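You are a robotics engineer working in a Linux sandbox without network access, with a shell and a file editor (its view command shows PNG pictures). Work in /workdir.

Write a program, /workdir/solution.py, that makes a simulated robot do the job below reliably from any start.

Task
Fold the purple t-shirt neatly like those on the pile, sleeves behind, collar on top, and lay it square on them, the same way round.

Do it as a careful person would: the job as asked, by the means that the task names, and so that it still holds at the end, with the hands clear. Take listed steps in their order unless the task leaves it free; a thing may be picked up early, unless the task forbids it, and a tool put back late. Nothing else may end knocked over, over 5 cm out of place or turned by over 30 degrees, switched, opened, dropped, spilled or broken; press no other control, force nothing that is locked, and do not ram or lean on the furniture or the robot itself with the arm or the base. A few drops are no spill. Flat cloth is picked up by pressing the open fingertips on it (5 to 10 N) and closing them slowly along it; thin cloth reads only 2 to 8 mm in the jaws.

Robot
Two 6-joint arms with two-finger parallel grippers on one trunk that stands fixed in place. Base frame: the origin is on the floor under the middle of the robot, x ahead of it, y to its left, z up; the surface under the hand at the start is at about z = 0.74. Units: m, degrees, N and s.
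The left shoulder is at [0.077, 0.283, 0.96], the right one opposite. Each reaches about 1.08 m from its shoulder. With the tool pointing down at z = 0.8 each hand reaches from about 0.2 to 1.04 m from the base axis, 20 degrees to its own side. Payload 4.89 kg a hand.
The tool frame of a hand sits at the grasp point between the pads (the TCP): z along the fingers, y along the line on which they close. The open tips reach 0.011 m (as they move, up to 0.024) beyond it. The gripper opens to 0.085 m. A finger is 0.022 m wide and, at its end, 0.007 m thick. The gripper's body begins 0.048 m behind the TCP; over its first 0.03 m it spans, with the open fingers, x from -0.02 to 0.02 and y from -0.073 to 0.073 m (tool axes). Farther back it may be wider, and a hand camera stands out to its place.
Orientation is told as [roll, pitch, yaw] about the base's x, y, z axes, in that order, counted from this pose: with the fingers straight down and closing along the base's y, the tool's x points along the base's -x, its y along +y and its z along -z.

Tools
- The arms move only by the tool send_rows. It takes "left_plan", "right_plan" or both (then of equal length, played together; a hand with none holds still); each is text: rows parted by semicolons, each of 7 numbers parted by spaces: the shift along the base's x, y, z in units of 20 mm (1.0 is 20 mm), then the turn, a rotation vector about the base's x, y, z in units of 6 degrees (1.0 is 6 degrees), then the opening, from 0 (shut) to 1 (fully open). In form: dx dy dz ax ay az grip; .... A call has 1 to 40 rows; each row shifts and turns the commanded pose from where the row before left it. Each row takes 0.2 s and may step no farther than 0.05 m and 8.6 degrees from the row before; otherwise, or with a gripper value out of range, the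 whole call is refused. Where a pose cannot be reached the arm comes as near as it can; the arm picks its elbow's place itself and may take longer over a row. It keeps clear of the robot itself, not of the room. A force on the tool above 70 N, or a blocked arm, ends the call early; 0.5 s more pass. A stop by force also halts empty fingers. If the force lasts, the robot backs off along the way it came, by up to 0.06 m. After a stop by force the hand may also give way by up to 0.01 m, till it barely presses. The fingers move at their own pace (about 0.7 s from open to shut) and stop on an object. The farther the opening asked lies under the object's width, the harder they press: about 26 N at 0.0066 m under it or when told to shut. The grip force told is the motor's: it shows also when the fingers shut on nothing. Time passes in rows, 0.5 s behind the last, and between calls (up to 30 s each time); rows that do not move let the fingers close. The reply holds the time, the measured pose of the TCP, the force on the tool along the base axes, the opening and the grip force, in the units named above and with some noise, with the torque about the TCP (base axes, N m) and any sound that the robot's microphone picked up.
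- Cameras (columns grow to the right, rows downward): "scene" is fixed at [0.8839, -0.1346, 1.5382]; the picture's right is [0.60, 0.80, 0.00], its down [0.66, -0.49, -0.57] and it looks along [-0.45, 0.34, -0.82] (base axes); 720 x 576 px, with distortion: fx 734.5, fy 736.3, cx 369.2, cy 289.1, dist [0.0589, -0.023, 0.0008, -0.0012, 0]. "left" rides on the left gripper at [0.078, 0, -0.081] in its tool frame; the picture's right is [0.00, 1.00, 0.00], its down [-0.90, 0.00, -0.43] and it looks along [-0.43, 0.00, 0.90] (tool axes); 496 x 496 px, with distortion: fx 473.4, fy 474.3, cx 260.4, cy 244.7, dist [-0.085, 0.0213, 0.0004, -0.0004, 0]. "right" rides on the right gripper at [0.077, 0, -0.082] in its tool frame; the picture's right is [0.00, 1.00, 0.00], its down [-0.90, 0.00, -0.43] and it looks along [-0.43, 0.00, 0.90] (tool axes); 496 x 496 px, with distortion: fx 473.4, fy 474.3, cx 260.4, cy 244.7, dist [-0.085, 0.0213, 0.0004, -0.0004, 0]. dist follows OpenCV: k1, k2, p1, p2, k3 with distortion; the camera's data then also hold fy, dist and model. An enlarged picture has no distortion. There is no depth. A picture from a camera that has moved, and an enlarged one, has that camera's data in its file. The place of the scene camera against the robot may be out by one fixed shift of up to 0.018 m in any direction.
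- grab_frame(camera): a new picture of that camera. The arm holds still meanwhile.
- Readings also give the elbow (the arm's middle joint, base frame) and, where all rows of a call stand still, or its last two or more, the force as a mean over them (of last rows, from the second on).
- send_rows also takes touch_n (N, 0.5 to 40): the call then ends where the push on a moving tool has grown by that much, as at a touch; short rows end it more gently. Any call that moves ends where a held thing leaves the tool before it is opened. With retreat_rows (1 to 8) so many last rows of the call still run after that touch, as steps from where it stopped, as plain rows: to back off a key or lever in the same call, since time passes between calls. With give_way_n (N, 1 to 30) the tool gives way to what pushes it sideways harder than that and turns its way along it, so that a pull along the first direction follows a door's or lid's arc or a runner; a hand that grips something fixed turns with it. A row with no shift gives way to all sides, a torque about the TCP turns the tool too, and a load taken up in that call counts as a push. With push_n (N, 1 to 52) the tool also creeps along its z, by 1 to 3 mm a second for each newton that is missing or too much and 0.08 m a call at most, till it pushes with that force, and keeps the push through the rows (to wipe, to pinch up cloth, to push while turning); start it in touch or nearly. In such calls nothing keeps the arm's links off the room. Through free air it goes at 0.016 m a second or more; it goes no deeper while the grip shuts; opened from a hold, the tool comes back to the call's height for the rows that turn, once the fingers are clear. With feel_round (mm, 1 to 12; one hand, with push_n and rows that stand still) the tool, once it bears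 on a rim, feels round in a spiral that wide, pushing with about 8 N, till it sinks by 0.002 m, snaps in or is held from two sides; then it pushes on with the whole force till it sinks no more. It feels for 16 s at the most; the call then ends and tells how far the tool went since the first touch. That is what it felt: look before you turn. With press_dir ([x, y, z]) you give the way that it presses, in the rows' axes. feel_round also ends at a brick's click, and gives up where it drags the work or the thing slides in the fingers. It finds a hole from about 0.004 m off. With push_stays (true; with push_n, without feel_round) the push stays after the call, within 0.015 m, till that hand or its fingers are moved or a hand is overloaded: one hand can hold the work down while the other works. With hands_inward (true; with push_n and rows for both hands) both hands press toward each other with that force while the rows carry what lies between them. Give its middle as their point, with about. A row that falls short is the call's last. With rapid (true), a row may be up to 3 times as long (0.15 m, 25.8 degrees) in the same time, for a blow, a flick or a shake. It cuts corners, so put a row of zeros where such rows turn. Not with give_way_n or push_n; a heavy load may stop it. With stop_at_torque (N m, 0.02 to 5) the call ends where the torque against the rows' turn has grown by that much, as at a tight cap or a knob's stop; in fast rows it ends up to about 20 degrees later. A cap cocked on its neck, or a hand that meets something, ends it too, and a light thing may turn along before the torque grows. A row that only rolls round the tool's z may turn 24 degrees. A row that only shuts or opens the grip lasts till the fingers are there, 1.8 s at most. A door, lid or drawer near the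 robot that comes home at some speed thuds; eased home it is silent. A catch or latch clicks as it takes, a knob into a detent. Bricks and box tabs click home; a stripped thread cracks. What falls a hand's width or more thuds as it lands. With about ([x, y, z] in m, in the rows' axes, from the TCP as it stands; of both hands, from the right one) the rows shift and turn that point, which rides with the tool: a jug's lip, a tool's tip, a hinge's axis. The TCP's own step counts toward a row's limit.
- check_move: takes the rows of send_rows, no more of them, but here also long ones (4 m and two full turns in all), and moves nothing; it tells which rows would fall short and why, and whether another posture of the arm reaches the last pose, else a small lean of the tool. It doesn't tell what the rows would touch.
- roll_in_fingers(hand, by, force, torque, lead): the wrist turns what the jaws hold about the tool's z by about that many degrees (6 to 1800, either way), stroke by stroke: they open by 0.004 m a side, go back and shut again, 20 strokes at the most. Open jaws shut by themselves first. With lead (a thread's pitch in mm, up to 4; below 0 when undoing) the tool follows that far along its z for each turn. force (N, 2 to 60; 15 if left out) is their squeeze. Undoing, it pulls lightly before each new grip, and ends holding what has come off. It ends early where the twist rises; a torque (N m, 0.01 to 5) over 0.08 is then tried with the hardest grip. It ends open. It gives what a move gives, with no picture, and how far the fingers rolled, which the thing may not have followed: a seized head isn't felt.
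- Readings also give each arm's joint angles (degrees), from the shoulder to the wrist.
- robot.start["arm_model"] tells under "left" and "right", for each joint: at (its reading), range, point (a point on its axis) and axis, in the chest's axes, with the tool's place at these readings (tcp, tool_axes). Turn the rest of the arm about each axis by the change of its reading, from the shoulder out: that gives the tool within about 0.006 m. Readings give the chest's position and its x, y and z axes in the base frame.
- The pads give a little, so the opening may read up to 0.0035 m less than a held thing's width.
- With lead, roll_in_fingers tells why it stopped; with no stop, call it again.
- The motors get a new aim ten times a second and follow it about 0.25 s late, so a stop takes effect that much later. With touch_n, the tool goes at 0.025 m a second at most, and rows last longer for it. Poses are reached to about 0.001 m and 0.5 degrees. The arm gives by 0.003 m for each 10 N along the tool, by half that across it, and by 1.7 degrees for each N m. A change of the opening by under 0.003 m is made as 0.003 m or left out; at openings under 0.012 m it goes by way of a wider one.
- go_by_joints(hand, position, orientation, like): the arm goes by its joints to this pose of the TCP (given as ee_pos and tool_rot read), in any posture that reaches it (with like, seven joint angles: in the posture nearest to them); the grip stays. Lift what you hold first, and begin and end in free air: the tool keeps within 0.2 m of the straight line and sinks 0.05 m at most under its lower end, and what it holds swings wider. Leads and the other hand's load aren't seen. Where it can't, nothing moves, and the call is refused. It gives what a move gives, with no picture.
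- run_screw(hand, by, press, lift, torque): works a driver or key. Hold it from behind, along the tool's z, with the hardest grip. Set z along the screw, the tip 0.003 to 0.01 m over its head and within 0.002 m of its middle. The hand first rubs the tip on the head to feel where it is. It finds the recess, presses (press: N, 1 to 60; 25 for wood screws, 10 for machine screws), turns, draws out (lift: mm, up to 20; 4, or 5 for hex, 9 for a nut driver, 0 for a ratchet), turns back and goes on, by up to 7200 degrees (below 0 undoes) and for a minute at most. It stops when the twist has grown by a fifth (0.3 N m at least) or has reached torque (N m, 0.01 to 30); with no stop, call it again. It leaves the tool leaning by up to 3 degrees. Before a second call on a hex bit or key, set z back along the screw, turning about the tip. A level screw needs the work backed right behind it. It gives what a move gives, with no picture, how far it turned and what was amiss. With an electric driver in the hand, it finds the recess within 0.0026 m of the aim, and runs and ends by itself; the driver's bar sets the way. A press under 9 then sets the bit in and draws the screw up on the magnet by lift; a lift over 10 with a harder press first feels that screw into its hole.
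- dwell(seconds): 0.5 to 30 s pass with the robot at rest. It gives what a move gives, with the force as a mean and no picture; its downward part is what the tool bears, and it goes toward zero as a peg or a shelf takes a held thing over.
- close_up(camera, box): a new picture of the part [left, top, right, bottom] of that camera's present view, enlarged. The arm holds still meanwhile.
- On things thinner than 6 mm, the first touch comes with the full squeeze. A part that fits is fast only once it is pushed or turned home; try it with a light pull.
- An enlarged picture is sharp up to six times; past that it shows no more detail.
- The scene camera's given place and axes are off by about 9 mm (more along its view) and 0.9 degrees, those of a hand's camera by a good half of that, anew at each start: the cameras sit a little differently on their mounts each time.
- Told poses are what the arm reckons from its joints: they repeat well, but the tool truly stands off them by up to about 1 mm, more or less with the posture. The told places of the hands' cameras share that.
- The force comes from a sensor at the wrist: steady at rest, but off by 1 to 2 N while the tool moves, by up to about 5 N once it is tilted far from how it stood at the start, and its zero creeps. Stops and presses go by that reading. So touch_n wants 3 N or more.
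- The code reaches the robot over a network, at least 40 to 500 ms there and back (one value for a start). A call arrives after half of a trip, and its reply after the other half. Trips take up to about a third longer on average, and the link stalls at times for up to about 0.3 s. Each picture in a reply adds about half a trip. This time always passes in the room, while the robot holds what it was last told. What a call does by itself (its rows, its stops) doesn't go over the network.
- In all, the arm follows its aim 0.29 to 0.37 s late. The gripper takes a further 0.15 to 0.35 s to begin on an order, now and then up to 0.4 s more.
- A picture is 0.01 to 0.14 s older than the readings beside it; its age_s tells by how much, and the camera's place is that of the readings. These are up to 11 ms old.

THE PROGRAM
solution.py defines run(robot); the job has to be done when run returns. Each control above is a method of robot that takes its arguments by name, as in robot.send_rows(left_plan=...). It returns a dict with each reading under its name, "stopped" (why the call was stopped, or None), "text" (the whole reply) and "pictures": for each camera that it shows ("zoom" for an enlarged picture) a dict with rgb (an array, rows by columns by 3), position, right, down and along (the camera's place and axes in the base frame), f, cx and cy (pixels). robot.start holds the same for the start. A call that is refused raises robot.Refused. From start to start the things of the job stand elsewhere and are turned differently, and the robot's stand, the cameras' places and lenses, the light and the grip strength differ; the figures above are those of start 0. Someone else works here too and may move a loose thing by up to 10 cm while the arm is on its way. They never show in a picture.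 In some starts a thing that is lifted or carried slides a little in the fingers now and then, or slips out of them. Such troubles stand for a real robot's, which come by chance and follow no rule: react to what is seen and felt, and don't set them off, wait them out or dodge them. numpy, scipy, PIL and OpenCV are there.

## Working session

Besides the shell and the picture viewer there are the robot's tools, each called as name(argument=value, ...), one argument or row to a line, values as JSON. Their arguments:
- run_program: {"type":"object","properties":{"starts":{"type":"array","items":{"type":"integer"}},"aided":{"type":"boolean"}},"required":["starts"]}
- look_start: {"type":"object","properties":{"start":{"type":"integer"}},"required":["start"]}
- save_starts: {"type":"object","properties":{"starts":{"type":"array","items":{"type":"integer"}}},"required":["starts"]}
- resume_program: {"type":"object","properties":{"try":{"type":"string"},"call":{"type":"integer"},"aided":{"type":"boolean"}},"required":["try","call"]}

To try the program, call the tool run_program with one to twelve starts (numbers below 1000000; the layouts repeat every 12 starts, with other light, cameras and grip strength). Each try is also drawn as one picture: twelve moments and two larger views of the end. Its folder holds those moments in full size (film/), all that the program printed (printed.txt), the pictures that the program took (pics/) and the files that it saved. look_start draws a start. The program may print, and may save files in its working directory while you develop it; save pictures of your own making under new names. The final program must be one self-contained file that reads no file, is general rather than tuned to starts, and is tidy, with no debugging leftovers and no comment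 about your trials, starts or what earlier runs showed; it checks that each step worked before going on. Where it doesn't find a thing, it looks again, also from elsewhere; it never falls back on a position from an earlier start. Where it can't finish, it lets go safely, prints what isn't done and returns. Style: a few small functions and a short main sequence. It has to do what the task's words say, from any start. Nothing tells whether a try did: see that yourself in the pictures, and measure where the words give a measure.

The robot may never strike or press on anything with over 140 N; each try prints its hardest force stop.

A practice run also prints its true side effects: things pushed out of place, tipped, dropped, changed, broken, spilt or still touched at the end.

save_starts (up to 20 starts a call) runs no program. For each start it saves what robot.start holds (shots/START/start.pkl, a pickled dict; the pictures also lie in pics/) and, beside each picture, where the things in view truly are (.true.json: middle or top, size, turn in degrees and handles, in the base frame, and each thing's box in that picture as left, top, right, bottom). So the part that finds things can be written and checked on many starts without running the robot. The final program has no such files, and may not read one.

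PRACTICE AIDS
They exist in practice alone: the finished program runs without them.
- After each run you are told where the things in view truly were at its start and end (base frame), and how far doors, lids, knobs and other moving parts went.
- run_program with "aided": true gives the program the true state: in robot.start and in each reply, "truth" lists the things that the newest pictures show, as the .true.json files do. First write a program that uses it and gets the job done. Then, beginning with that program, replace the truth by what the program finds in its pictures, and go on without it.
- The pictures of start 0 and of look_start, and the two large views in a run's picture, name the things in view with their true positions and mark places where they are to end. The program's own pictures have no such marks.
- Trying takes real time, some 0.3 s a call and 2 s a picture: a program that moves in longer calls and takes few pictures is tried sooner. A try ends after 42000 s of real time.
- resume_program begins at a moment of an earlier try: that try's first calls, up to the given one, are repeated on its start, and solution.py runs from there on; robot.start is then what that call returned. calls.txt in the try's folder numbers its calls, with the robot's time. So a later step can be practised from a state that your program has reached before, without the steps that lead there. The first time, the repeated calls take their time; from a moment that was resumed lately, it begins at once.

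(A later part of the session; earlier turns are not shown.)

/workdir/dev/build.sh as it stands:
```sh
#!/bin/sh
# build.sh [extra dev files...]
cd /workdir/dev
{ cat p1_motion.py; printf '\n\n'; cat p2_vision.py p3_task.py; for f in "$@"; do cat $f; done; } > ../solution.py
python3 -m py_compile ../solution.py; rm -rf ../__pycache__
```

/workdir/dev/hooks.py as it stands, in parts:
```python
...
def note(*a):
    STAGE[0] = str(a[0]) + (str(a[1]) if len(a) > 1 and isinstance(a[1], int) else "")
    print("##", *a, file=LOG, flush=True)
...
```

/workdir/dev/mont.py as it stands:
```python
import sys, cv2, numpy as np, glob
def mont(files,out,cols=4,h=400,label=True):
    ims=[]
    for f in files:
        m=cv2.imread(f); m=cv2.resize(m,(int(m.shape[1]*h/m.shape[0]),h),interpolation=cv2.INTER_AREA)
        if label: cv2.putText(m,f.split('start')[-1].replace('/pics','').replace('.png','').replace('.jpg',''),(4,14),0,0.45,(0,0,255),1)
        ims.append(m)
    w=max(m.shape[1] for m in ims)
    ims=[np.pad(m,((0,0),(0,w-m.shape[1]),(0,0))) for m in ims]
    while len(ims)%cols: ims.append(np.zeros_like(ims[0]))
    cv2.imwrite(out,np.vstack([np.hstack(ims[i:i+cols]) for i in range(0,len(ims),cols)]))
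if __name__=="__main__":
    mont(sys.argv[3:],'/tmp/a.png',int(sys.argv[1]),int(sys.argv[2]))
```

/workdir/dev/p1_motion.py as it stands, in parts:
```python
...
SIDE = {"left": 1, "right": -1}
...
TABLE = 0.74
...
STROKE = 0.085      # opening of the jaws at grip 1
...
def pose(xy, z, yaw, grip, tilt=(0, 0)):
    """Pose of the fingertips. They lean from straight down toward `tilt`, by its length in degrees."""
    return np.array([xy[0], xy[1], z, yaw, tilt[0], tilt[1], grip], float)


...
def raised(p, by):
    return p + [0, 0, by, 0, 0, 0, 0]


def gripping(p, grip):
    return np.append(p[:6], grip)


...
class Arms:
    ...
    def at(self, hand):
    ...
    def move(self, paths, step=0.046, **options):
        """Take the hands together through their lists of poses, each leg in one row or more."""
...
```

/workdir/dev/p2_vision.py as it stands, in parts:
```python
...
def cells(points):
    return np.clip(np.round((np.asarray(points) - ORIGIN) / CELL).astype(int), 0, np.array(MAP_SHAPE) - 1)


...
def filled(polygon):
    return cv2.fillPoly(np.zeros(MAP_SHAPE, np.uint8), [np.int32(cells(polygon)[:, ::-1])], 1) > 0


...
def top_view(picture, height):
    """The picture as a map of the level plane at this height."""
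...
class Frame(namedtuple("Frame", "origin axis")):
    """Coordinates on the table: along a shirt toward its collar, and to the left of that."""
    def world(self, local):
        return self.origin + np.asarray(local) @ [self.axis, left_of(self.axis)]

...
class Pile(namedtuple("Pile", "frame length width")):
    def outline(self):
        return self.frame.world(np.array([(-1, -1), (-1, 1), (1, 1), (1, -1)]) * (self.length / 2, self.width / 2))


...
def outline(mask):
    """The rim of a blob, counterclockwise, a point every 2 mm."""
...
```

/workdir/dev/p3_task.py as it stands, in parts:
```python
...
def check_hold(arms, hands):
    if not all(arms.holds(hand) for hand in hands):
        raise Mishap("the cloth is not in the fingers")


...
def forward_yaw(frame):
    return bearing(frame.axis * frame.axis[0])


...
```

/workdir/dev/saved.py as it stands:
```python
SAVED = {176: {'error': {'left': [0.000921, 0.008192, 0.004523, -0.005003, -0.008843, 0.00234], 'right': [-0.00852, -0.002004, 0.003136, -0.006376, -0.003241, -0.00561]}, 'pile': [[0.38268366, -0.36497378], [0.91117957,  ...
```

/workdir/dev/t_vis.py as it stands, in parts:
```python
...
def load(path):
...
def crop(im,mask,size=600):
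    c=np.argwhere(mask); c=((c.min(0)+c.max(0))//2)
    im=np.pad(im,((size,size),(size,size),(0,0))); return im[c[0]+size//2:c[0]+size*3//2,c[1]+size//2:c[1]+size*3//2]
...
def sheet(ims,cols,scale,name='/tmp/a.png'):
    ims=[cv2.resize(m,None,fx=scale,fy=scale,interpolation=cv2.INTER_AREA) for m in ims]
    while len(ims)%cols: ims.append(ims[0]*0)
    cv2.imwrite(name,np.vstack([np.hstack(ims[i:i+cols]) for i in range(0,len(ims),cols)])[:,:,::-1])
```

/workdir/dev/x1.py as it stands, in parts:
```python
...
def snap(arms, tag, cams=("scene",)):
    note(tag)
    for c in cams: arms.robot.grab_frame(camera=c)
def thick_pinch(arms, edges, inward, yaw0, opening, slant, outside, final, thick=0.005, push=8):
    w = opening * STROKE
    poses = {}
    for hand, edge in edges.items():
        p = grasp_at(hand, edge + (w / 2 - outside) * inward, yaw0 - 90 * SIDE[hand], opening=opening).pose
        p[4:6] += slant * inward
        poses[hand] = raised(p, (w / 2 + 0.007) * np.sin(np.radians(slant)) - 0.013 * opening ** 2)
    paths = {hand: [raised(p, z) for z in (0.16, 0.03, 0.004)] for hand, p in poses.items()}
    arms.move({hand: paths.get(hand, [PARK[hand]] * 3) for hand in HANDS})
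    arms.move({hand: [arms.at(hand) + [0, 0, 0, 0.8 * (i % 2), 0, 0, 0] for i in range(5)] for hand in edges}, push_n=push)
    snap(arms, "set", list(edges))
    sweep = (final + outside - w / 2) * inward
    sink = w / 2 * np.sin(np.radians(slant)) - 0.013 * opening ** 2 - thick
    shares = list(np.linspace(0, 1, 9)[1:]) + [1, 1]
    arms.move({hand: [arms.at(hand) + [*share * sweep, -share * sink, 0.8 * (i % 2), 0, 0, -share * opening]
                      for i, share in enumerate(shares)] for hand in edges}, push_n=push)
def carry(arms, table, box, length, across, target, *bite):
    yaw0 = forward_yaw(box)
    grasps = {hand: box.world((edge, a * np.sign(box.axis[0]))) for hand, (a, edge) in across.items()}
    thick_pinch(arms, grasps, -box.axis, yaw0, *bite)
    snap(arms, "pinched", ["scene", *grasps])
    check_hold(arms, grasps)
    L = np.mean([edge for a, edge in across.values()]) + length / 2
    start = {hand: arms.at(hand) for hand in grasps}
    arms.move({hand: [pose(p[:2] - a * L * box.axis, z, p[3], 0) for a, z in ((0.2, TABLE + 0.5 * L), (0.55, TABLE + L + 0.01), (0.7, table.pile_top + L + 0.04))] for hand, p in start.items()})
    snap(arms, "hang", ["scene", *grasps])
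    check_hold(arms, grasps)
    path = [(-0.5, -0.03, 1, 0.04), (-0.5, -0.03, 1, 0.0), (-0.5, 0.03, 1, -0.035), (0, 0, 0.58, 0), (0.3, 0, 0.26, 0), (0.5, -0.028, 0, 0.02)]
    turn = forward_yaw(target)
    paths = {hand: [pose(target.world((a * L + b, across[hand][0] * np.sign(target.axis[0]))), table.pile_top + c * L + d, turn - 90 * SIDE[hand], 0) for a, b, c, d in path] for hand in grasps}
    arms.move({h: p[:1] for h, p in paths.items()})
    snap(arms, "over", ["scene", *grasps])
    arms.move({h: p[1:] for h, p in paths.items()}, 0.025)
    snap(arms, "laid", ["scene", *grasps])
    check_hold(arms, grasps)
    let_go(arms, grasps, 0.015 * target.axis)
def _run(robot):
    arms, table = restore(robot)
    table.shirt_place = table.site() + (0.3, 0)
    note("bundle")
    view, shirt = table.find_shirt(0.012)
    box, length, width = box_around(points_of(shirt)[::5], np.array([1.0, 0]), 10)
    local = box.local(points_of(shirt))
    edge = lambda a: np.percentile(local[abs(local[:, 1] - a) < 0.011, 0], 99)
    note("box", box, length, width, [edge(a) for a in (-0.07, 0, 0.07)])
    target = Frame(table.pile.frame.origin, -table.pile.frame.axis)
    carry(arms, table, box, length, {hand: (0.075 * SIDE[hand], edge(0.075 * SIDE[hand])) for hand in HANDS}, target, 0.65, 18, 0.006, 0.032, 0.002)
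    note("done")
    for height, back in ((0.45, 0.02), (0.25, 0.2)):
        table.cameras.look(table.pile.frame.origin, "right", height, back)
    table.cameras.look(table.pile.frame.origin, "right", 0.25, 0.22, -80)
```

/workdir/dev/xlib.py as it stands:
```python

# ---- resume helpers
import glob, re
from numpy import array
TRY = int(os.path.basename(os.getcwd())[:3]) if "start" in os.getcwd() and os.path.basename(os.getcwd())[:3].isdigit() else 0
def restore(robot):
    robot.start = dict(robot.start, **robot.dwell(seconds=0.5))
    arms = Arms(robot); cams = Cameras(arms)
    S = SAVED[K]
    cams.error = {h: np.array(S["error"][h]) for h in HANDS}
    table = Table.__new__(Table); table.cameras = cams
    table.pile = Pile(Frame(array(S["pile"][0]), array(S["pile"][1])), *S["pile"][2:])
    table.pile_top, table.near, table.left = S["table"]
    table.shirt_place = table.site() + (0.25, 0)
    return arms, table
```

View /tmp/a.png

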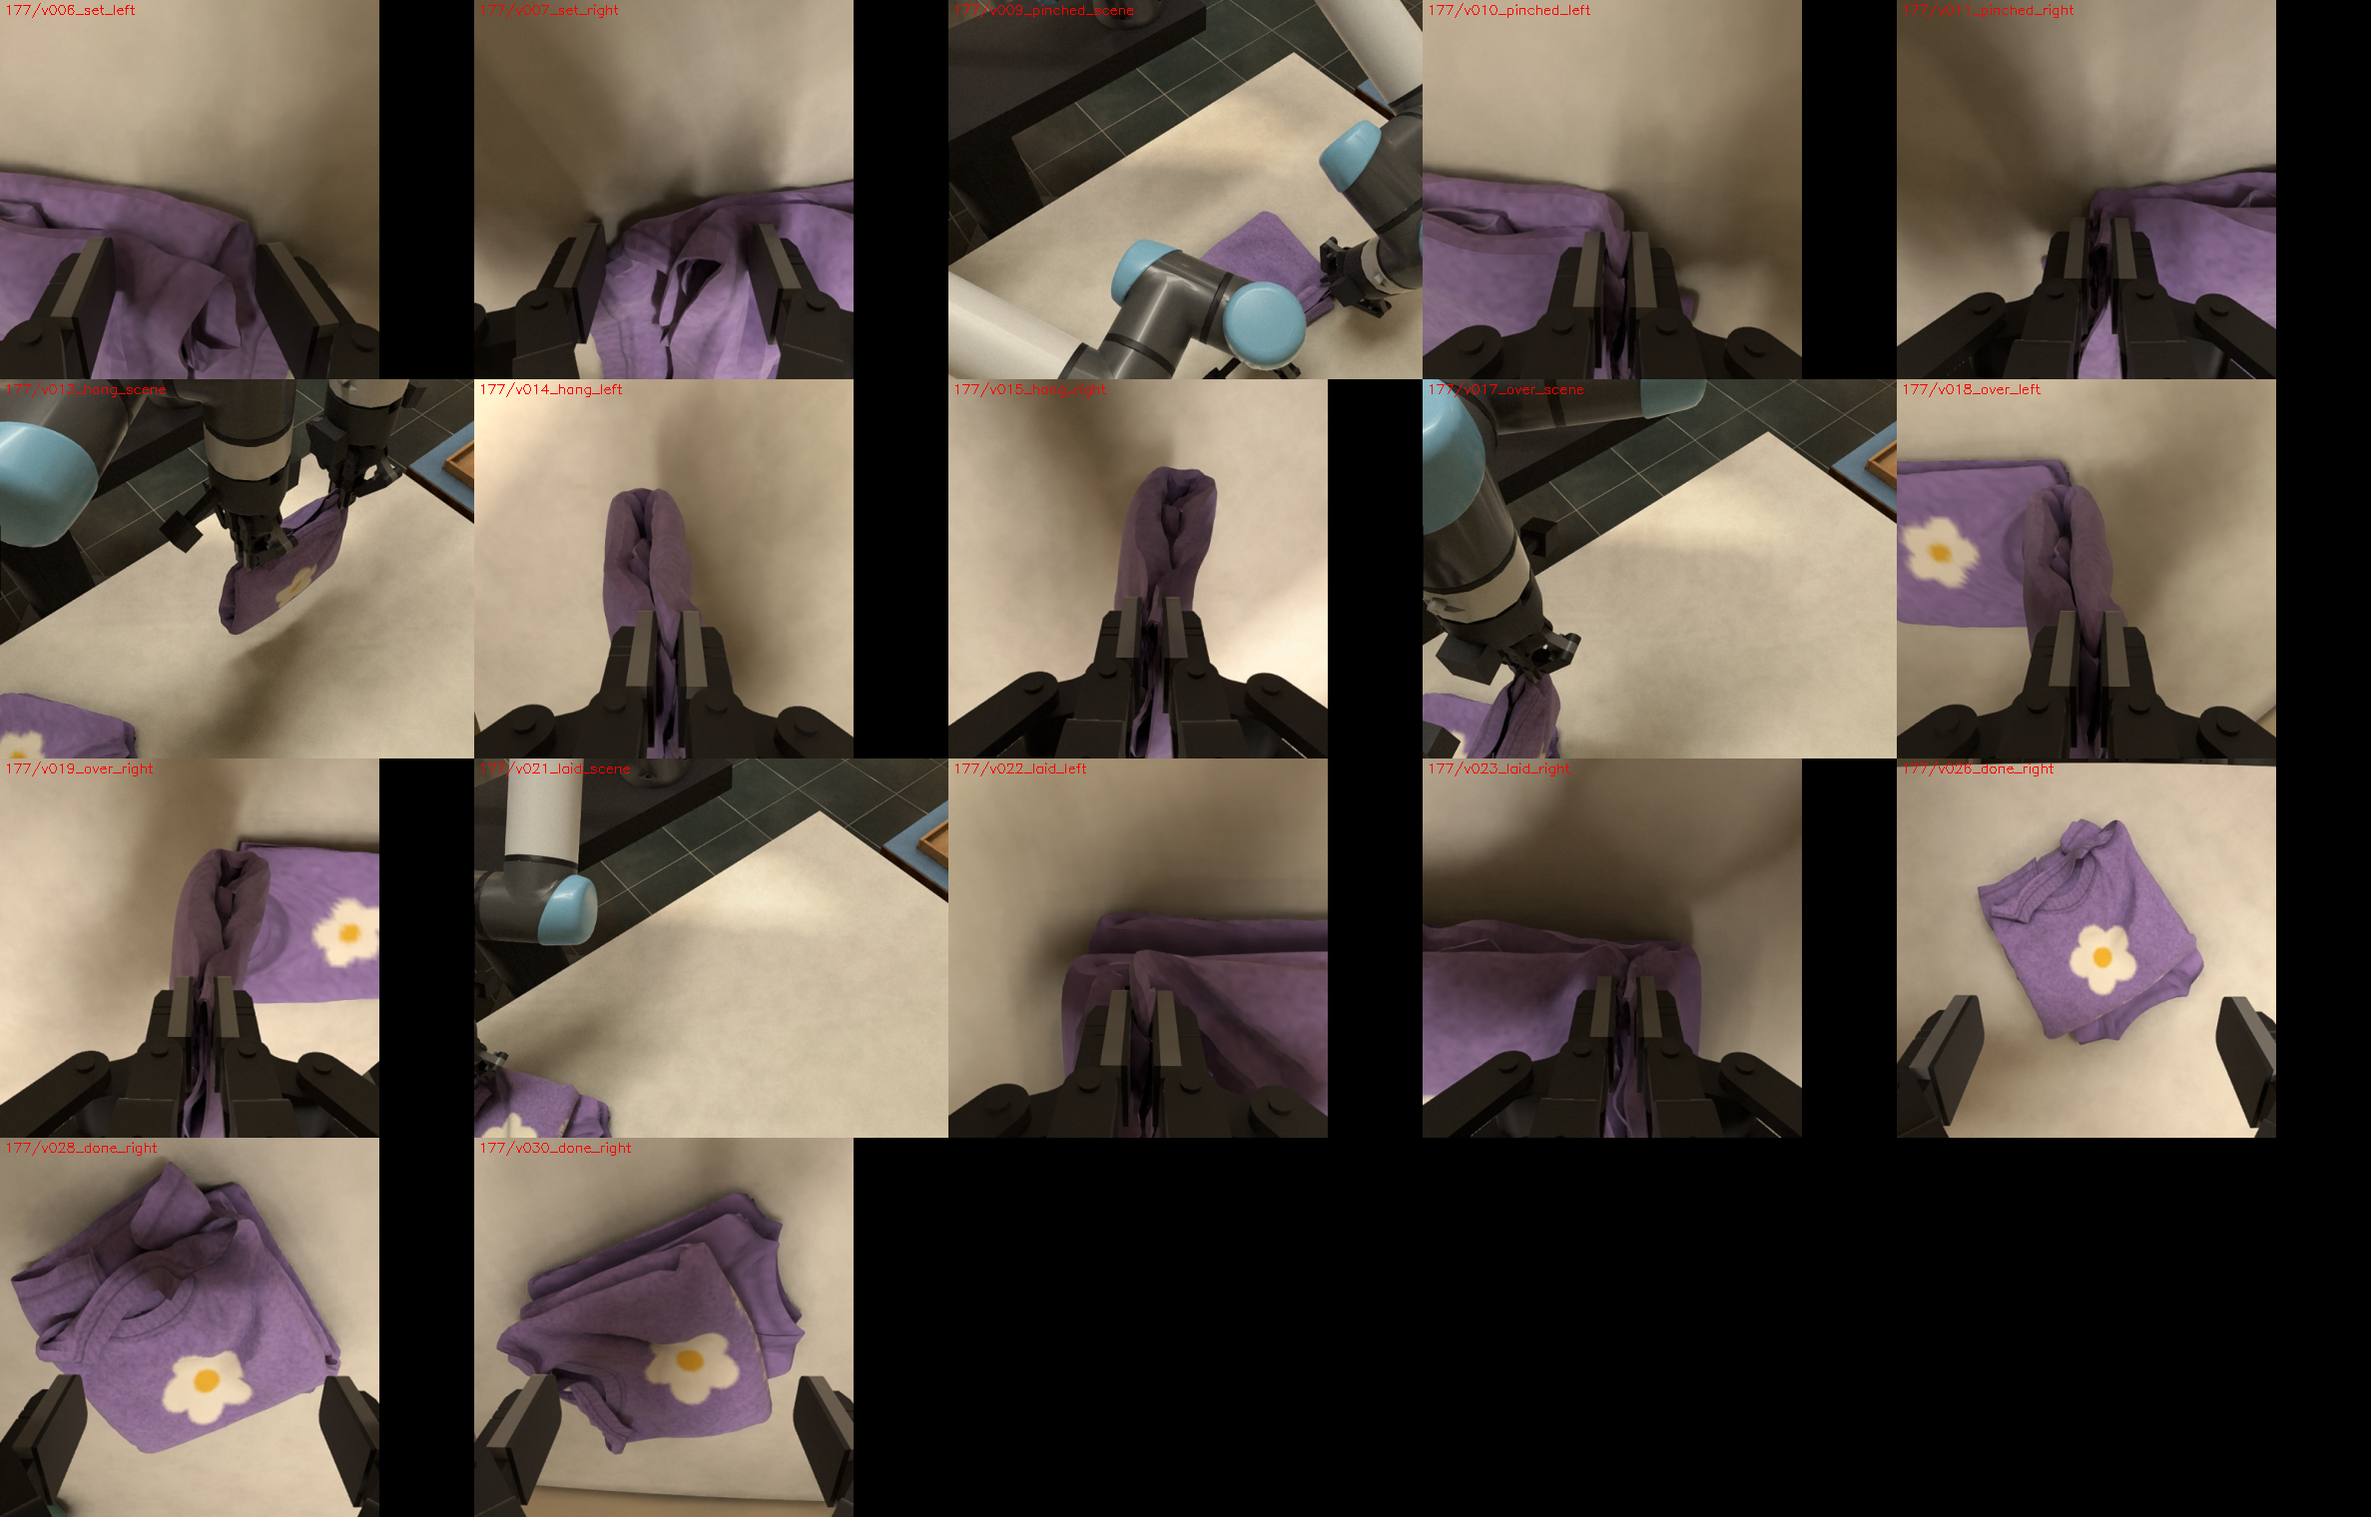

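```bash
cd /workdir/dev
python3 - <<'E'
s=open('x1.py').read()
a=s.index('    L = np.mean'); b=s.index('def _run')
s=s[:a]+'''    bit = bite[0] * STROKE - bite[2]
    L = np.mean([edge for a, edge in across.values()]) + length / 2 - bit
    start = {hand: arms.at(hand) for hand in grasps}
    arms.move({hand: [pose(p[:2] - a * L * box.axis, z, p[3], 0) for a, z in ((0.2, TABLE + 0.5 * L), (0.55, TABLE + L + 0.01), (0.7, table.pile_top + L + 0.05))] for hand, p in start.items()})
    check_hold(arms, grasps)
    path = [(0, -0.02, 1, 0.05), (0, -0.02, 1, 0.0), (0, 0.03, 1, -0.02), (0.5, 0.01, 0.65, 0.01), (0.8, 0.005, 0.3, 0.015), (1, 0.0, 0, V["end"])]
    turn = forward_yaw(target)
    paths = {hand: [pose(target.world((a * L + b - length / 2, across[hand][0] * np.sign(target.axis[0]))), table.pile_top + c * L + d, turn - 90 * SIDE[hand], 0, -V["tilt"] * a * target.axis) for a, b, c, d in path] for hand in grasps}
    arms.move({h: p[:1] for h, p in paths.items()})
    arms.move({h: p[1:] for h, p in paths.items()}, 0.025)
    snap(arms, "laid", [*grasps])
    check_hold(arms, grasps)
    o, up = V["open"], V["up"]
    arms.move({hand: [gripping(arms.at(hand), o) + [*(o * STROKE / 2 + out) * target.axis, z, 0, 0, 0, 0] for out, z in ((-0.003, 0), (0.0, 0), (0.05, up), (0.06, 0.05))] for hand in grasps}, 0.02)
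    snap(arms, "wiped", [*grasps])
    arms.move({hand: [raised(arms.at(hand), 0.12)] for hand in grasps})
V = [dict(end=0.03, tilt=0, open=0.3, up=0.0), dict(end=0.03, tilt=40, open=0.25, up=0.01), dict(end=0.024, tilt=0, open=0.3, up=0.012)][(TRY - 11) % 3]
'''+s[b:]
s=s.replace("0.65, 18, 0.006, 0.032, 0.002","0.5, 20, 0.006, 0.024, 0.002")
s=s.replace('''    snap(arms, "set", list(edges))\n''','').replace('''["scene", *grasps])''','''[*grasps])''')
open('x1.py','w').write(s)
E
./build.sh hooks.py saved.py xlib.py x1.py
```

```text
(no output)
```

resume_program(
  try="008_start177",
  call=70,
)

```text
start 177: the program ran to its end; ended at 223 s after 23 calls; force stops 0; side effects: none; picture: runs/011_start177/film.png
truly, at the start (base frame, m): purple t-shirt middle [0.675, 0.068, 0.766], its own corners (two of the hem, then the upper outer ends) [[0.692, 0.06, 0.741], [0.663, 0.12, 0.741], [0.645, 0.158, 0.745], [0.734, -0.011, 0.741]], the middle of its top edge [0.685, 0.183, 0.741], 24% lying open; folded purple t-shirt middle [0.576, -0.186, 0.771], turned -56.0 degrees; folded purple t-shirt middle [0.58, -0.18, 0.75], turned -58.0 degrees
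truly, at the end (base frame, m): purple t-shirt middle [0.59, -0.183, 0.796], its own corners (two of the hem, then the upper outer ends) [[0.528, -0.232, 0.797], [0.472, -0.2, 0.797], [0.53, -0.126, 0.795], [0.641, -0.246, 0.799]], the middle of its top edge [0.506, -0.245, 0.799], 28% lying open; folded purple t-shirt middle [0.576, -0.186, 0.771], turned -56.0 degrees; folded purple t-shirt middle [0.58, -0.18, 0.75], turned -58.0 degrees
```

resume_program(
  try="008_start177",
  call=70,
)

```text
start 177: the program ran to its end; ended at 221 s after 23 calls; force stops 0; side effects: none; picture: runs/012_start177/film.png
truly, at the start (base frame, m): purple t-shirt middle [0.675, 0.068, 0.766], its own corners (two of the hem, then the upper outer ends) [[0.692, 0.06, 0.741], [0.663, 0.12, 0.741], [0.645, 0.158, 0.745], [0.734, -0.011, 0.741]], the middle of its top edge [0.685, 0.183, 0.741], 24% lying open; folded purple t-shirt middle [0.576, -0.186, 0.771], turned -56.0 degrees; folded purple t-shirt middle [0.58, -0.18, 0.75], turned -58.0 degrees
truly, at the end (base frame, m): purple t-shirt middle [0.596, -0.18, 0.797], its own corners (two of the hem, then the upper outer ends) [[0.537, -0.228, 0.798], [0.481, -0.196, 0.799], [0.541, -0.128, 0.79], [0.645, -0.245, 0.799]], the middle of its top edge [0.511, -0.24, 0.803], 28% lying open; folded purple t-shirt middle [0.576, -0.186, 0.771], turned -56.0 degrees; folded purple t-shirt middle [0.58, -0.18, 0.75], turned -58.0 degrees
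```

```bash
cd /workdir; grep -h -E "send(10|1[2-9]|2[0-9]|[6-8]) |Mishap" runs/01[12]*/log.txt | cut -c1-200; python3 dev/mont.py 5 380 $(for r in 011 012; do ls runs/$r*/v*.png | tail -n +2; ls runs/$r*/film/11*; done)
```

```text
[4 send22 t=185.2 real=16] l: [0.794, 0.295, 0.773] [-20, 0, -90] F=[-0.8, 0.2, -0.4] w=0.0425 r: [0.784, 0.139, 0.774] [8, -16, 89] F=[0.7, 0.5, -0.5] w=0.0419 
[6 send10 t=190.6 real=104] l: [0.784, 0.294, 0.768] [-20, 0, -89] F=[0.9, 0.4, 8.9] w=0.0085 r: [0.774, 0.142, 0.77] [7, -16, 90] F=[2.2, 1.6, 7.8] w=0.0065 
[9 send8 t=194.7 real=184] l: [0.659, 0.295, 1.007] [0, 0, -89] F=[-0.5, 0.1, -0.8] w=0.0072 r: [0.656, 0.147, 1.007] [1, 0, 91] F=[-0.4, 0.5, -0.3] w=0.0049 
[10 send8 t=198.3 real=239] l: [0.639, -0.053, 1.012] [0, 0, -56] F=[-0.4, 0.1, 0.1] w=0.0072 r: [0.721, -0.178, 1.012] [0, 0, 124] F=[0.3, 0.8, -0.4] w=0.0049 
[11 send13 t=203.0 real=338] l: [0.486, -0.158, 0.828] [0, 0, -56] F=[0.1, 0.6, 0.6] w=0.0072 r: [0.57, -0.28, 0.829] [0, 0, 124] F=[0.9, 0.5, 0.4] w=0.0049 
[14 send8 t=207.1 real=412] l: [0.425, -0.199, 0.877] [0, 0, -56] F=[-0.1, 0.0, -0.4] w=0.0252 r: [0.509, -0.322, 0.878] [0, 0, 124] F=[0.2, 0.1, -0.1] w=0.0256 
[18 send16 t=214.6 real=424] l: [0.42, 0.421, 1.154] [0, 0, 0] F=[-0.2, 0.4, -0.4] w=0.0851 r: [0.594, -0.187, 1.085] [0, 23, 0] F=[0.1, -0.4, -0.7] w=0.0851 
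[4 send22 t=185.2 real=21] l: [0.794, 0.295, 0.773] [-20, 0, -90] F=[-0.8, 0.2, -0.4] w=0.0425 r: [0.784, 0.139, 0.774] [8, -16, 89] F=[0.7, 0.5, -0.5] w=0.0419 
[6 send10 t=190.6 real=120] l: [0.784, 0.294, 0.768] [-20, 0, -89] F=[0.9, 0.4, 8.9] w=0.0085 r: [0.774, 0.142, 0.77] [7, -16, 90] F=[2.2, 1.6, 7.8] w=0.0065 
[9 send8 t=194.7 real=206] l: [0.659, 0.295, 1.007] [0, 0, -89] F=[-0.5, 0.1, -0.8] w=0.0072 r: [0.656, 0.147, 1.007] [1, 0, 91] F=[-0.4, 0.5, -0.3] w=0.0049 
[10 send8 t=197.6 real=252] l: [0.638, -0.054, 1.012] [0, 0, -56] F=[-0.4, -0.1, -0.2] w=0.0072 r: [0.721, -0.178, 1.012] [0, 0, 124] F=[0.1, 0.9, 0.0] w=0.0049 
[11 send14 t=201.5 real=349] l: [0.473, -0.165, 0.823] [40, 0, -56] F=[-0.3, -0.3, 0.8] w=0.0068 r: [0.557, -0.289, 0.822] [-40, 0, 124] F=[0.7, 1.0, 0.1] w=0.0043 
[14 send8 t=205.6 real=412] l: [0.414, -0.205, 0.872] [40, 0, -56] F=[-0.9, 0.2, 0.1] w=0.0209 r: [0.498, -0.329, 0.872] [-40, 0, 124] F=[0.1, 0.4, -0.5] w=0.0216 
[18 send17 t=213.4 real=424] l: [0.42, 0.42, 1.154] [0, 0, 0] F=[-0.6, -0.2, -0.4] w=0.0851 r: [0.595, -0.188, 1.085] [0, 23, 0] F=[0.6, -0.3, -0.9] w=0.0851 
```

View /tmp/a.png

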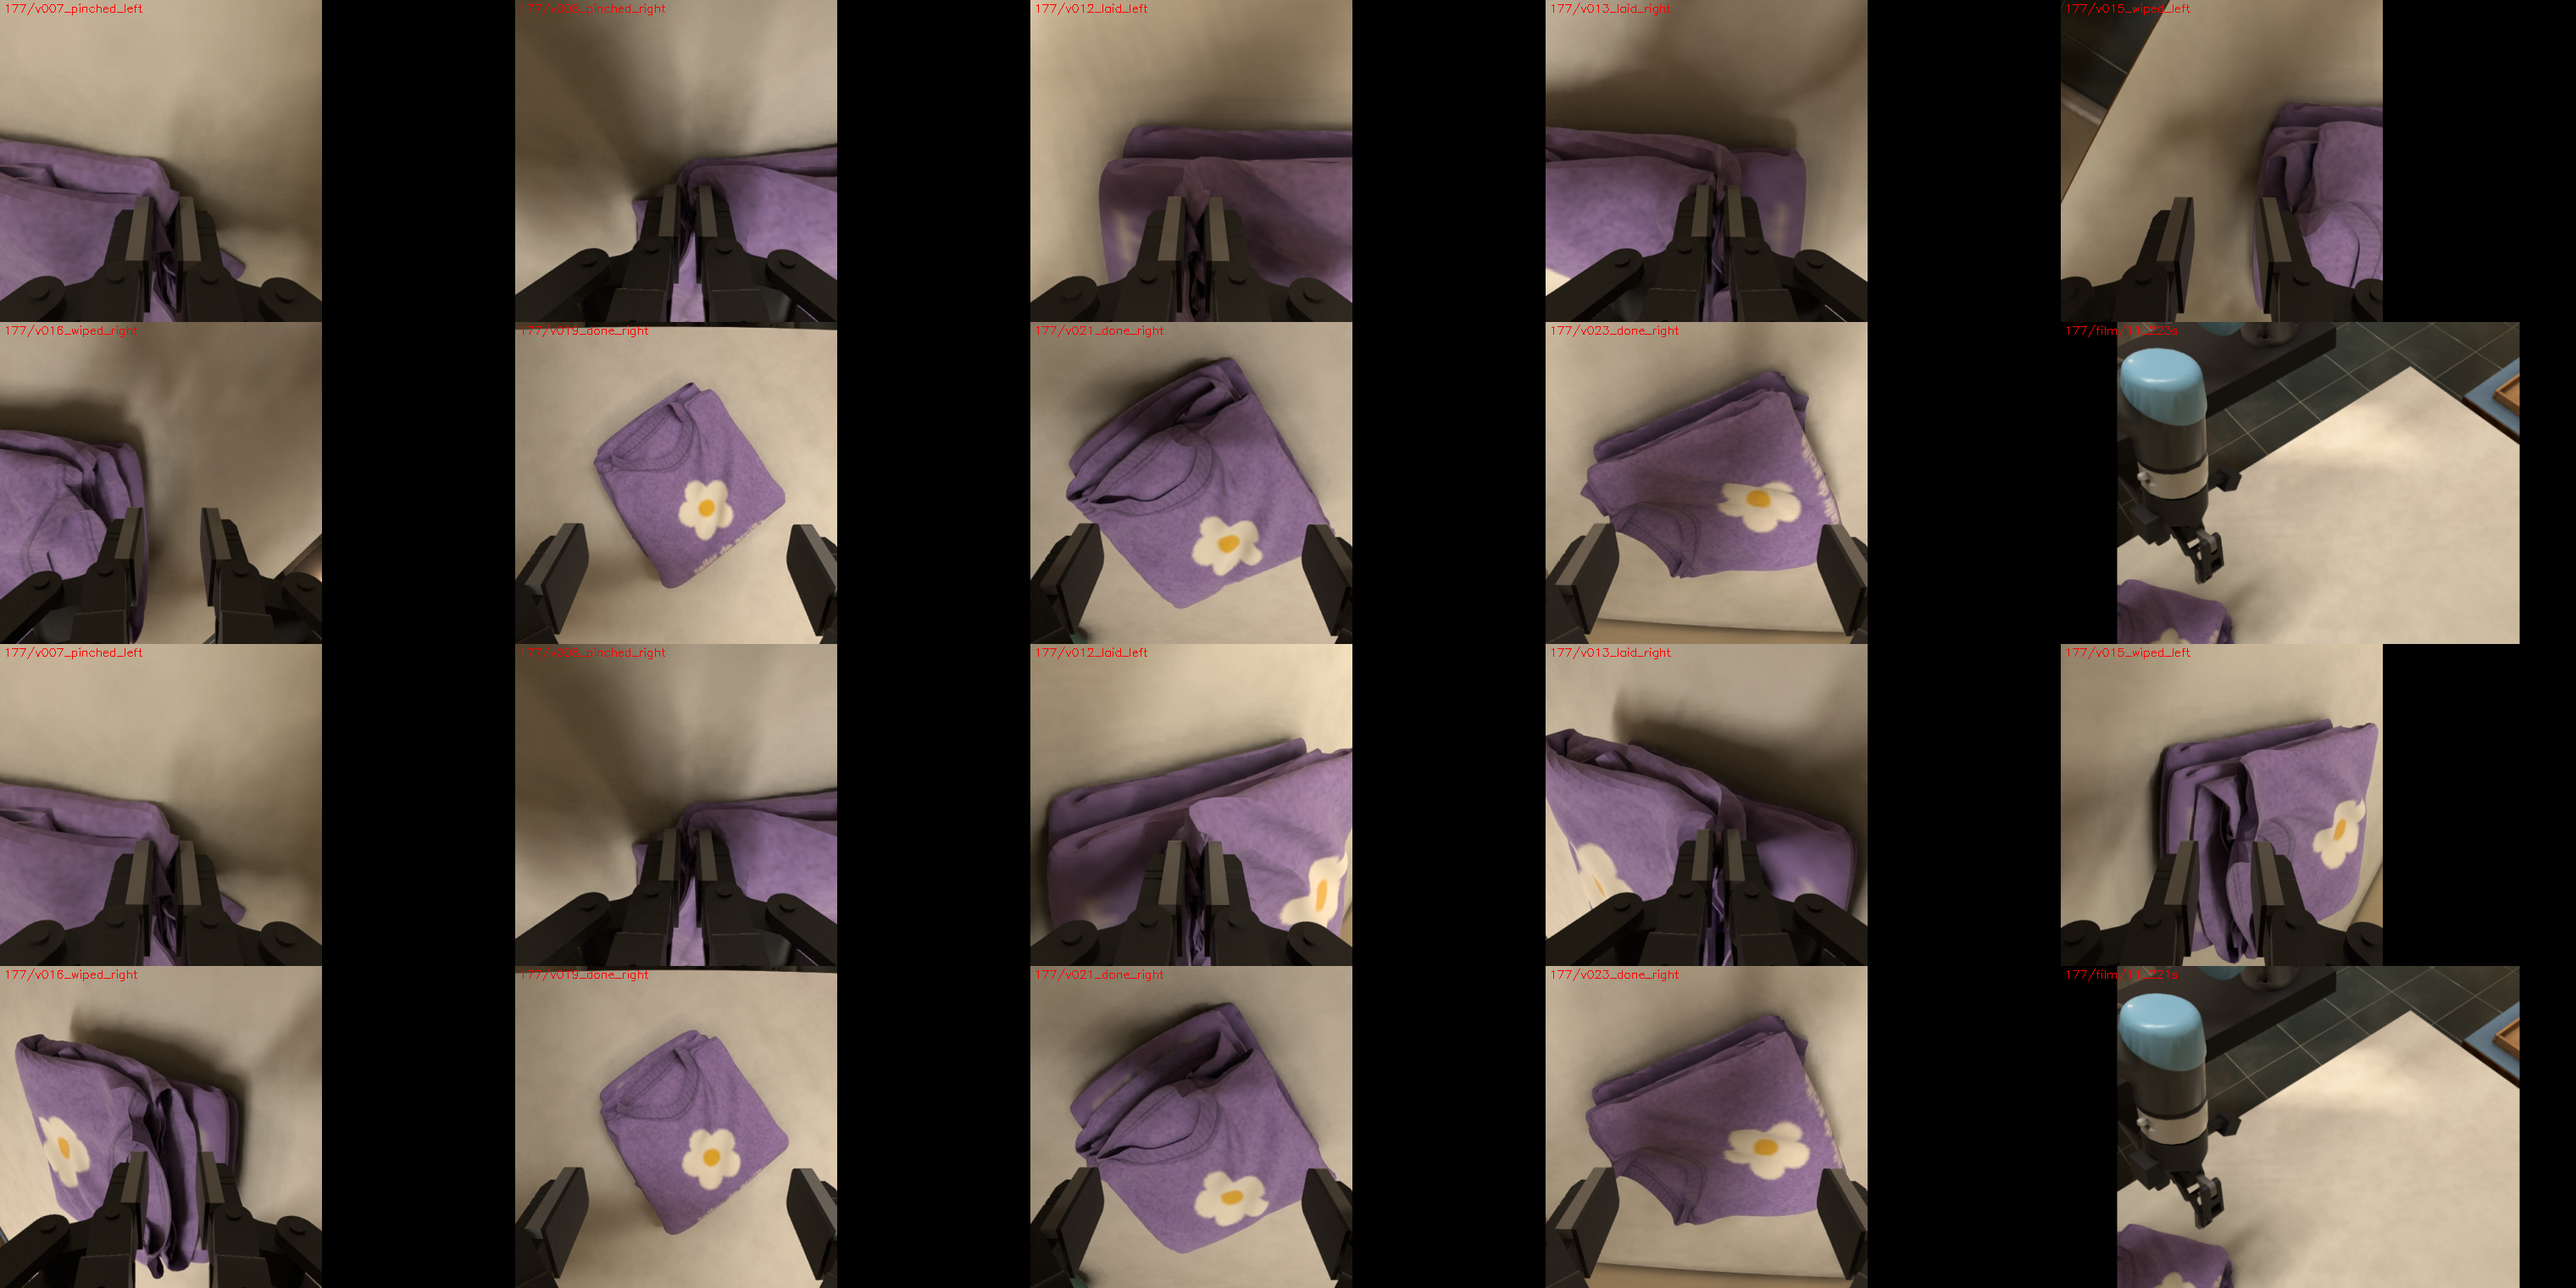

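```bash
cd /workdir/dev
cat > t_done.py <<'E'
exec(open('/workdir/dev/t_vis.py').read()); exec(open('saved.py').read())
ims=[]
for d in sys.argv[1:]:
    d=glob.glob(f'/workdir/runs/{d}*')[0]; S=SAVED[int(d.split('start')[-1])]
    pile=Pile(Frame(np.array(S['pile'][0]),np.array(S['pile'][1])),*S['pile'][2:])
    v=top_view(load(sorted(glob.glob(d+'/v*_done_right.png'))[0][:-4]),0.80)
    im=v.rgb.copy()
    for L,W,c in((pile.length,pile.width,(0,255,0)),(0.229,0.189,(255,0,0))):
        cv2.polylines(im,[np.int32(cells(Pile(pile.frame,L,W).outline())[:,::-1])],True,c,1)
    ims.append(crop(im,filled(pile.outline()),340)[::-1,::-1])
sheet(ims,len(ims),2)
E
python3 t_done.py 010 011 012
```

```text
(no output)
```

View /tmp/a.png

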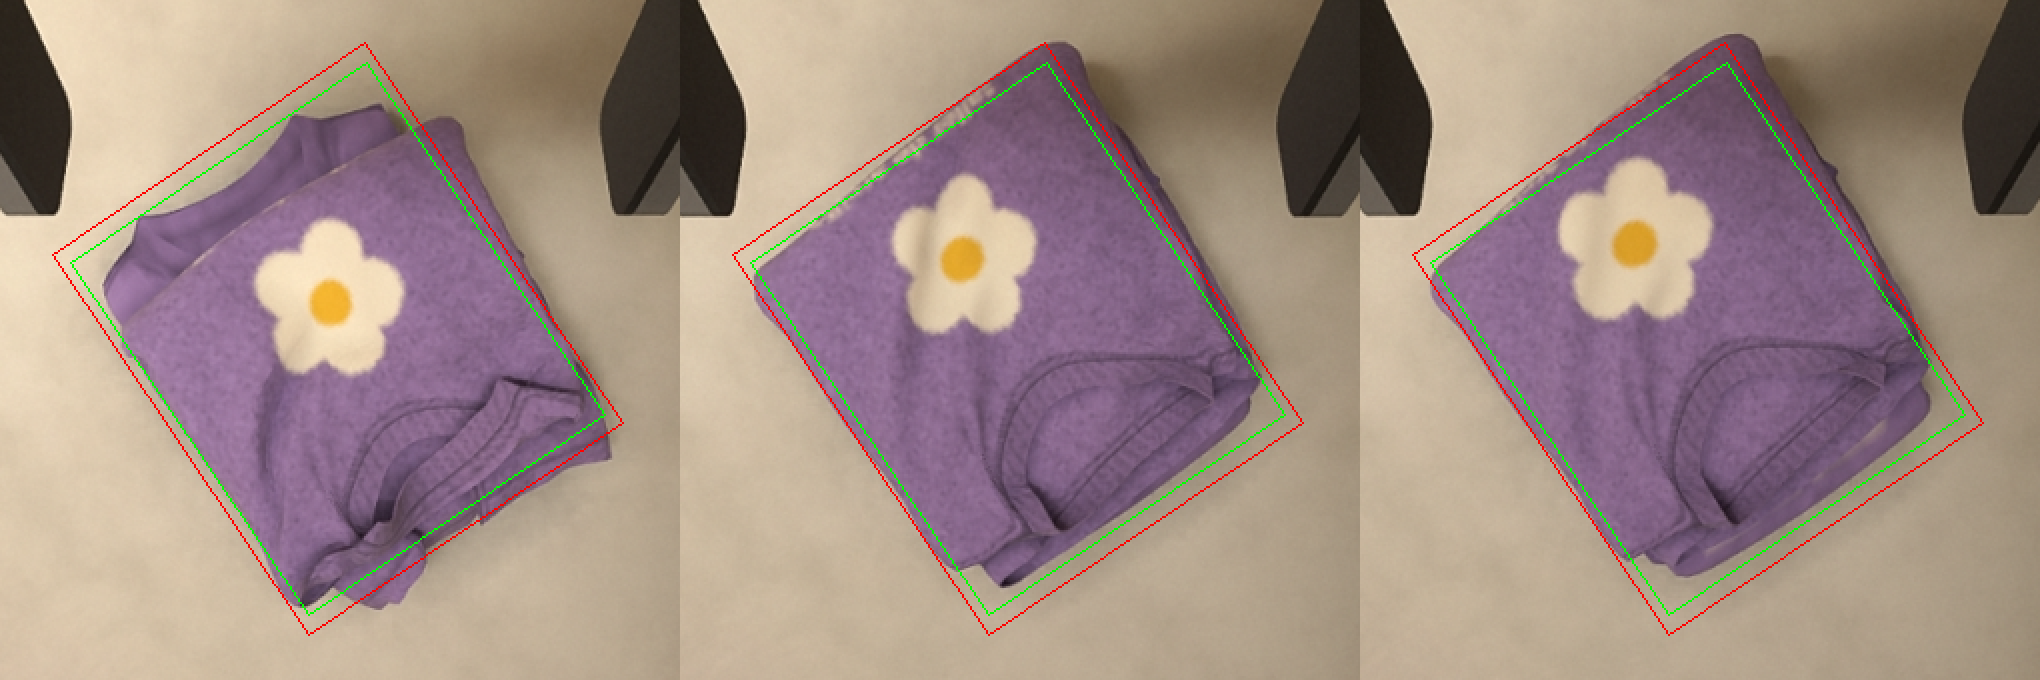

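```bash
cd /workdir/dev; python3 - <<'E'
s=open('x1.py').read()
s=s.replace("[(TRY - 11) % 3]","[0]")
a=s.index('    target = Frame('); b=s.index('    note("done")')
s=s[:a]+'''    target = table.pile.frame
    carry(arms, table, box, length, {"right": (0, edge(0))}, target, 0.7, 14, 0.006, 0.034, 0.002)
'''+s[b:]
s=s.replace("turn - 90 * SIDE[hand], 0, -V","turn - 90, 0, -V")
s=s.replace('''    arms.move({h: p[:1] for h, p in paths.items()})
''','''    snap(arms, "hang", ["scene", *grasps])
    arms.move({h: p[:1] for h, p in paths.items()})
    snap(arms, "over", [*grasps])
''')
s=s.replace("(1, 0.0, 0, V","(1, 0.008, 0, V").replace("(0.05, up), (0.06, 0.05)","(0.06, up), (0.07, 0.05)")
open('x2.py','w').write(s)
E
./build.sh hooks.py saved.py xlib.py x2.py
```

```text
(no output)
```

resume_program(
  try="008_start177",
  call=70,
)

```text
start 177: the program ran to its end; ended at 222 s after 23 calls; force stops 0; side effects: none; picture: runs/013_start177/film.png
truly, at the start (base frame, m): purple t-shirt middle [0.675, 0.068, 0.766], its own corners (two of the hem, then the upper outer ends) [[0.692, 0.06, 0.741], [0.663, 0.12, 0.741], [0.645, 0.158, 0.745], [0.734, -0.011, 0.741]], the middle of its top edge [0.685, 0.183, 0.741], 24% lying open; folded purple t-shirt middle [0.576, -0.186, 0.771], turned -56.0 degrees; folded purple t-shirt middle [0.58, -0.18, 0.75], turned -58.0 degrees
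truly, at the end (base frame, m): purple t-shirt middle [0.547, -0.177, 0.804], its own corners (two of the hem, then the upper outer ends) [[0.634, -0.118, 0.799], [0.648, -0.199, 0.799], [0.584, -0.257, 0.82], [0.496, -0.108, 0.797]], the middle of its top edge [0.617, -0.139, 0.801], 24% lying open; folded purple t-shirt middle [0.576, -0.186, 0.771], turned -56.0 degrees; folded purple t-shirt middle [0.58, -0.18, 0.75], turned -58.0 degrees
```

```bash
cd /workdir; grep -h -E "send(10|1[2-9]|2[0-9]|[6-8]) |Mishap" runs/013*/log.txt | cut -c1-200; python3 dev/mont.py 5 340 $(ls runs/013*/v*.png | tail -n +2)
```

```text
[4 send25 t=185.9 real=21] l: [0.421, 0.42, 1.154] [0, 0, 0] F=[-0.1, 0.0, -0.4] w=0.0851 r: [0.788, 0.207, 0.768] [6, -32, 88] F=[0.7, 0.2, -0.5] w=0.0592 
[6 send10 t=191.9 real=113] r: [0.777, 0.212, 0.769] [6, -32, 89] F=[-2.8, -0.1, 11.8] w=0.0059 
[11 send18 t=201.5 real=296] r: [0.469, -0.259, 1.007] [0, 0, -56] F=[0.6, 0.7, -1.0] w=0.0043 
[13 send13 t=205.9 real=388] r: [0.623, -0.154, 0.829] [0, 0, -56] F=[-0.3, -0.7, 0.2] w=0.0043 
[18 send8 t=214.4 real=473] l: [0.42, 0.42, 1.154] [0, 0, 0] F=[-0.4, 0.1, -0.3] w=0.0851 r: [0.594, -0.187, 1.086] [0, 23, 0] F=[0.9, -0.4, -0.4] w=0.0851 
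```

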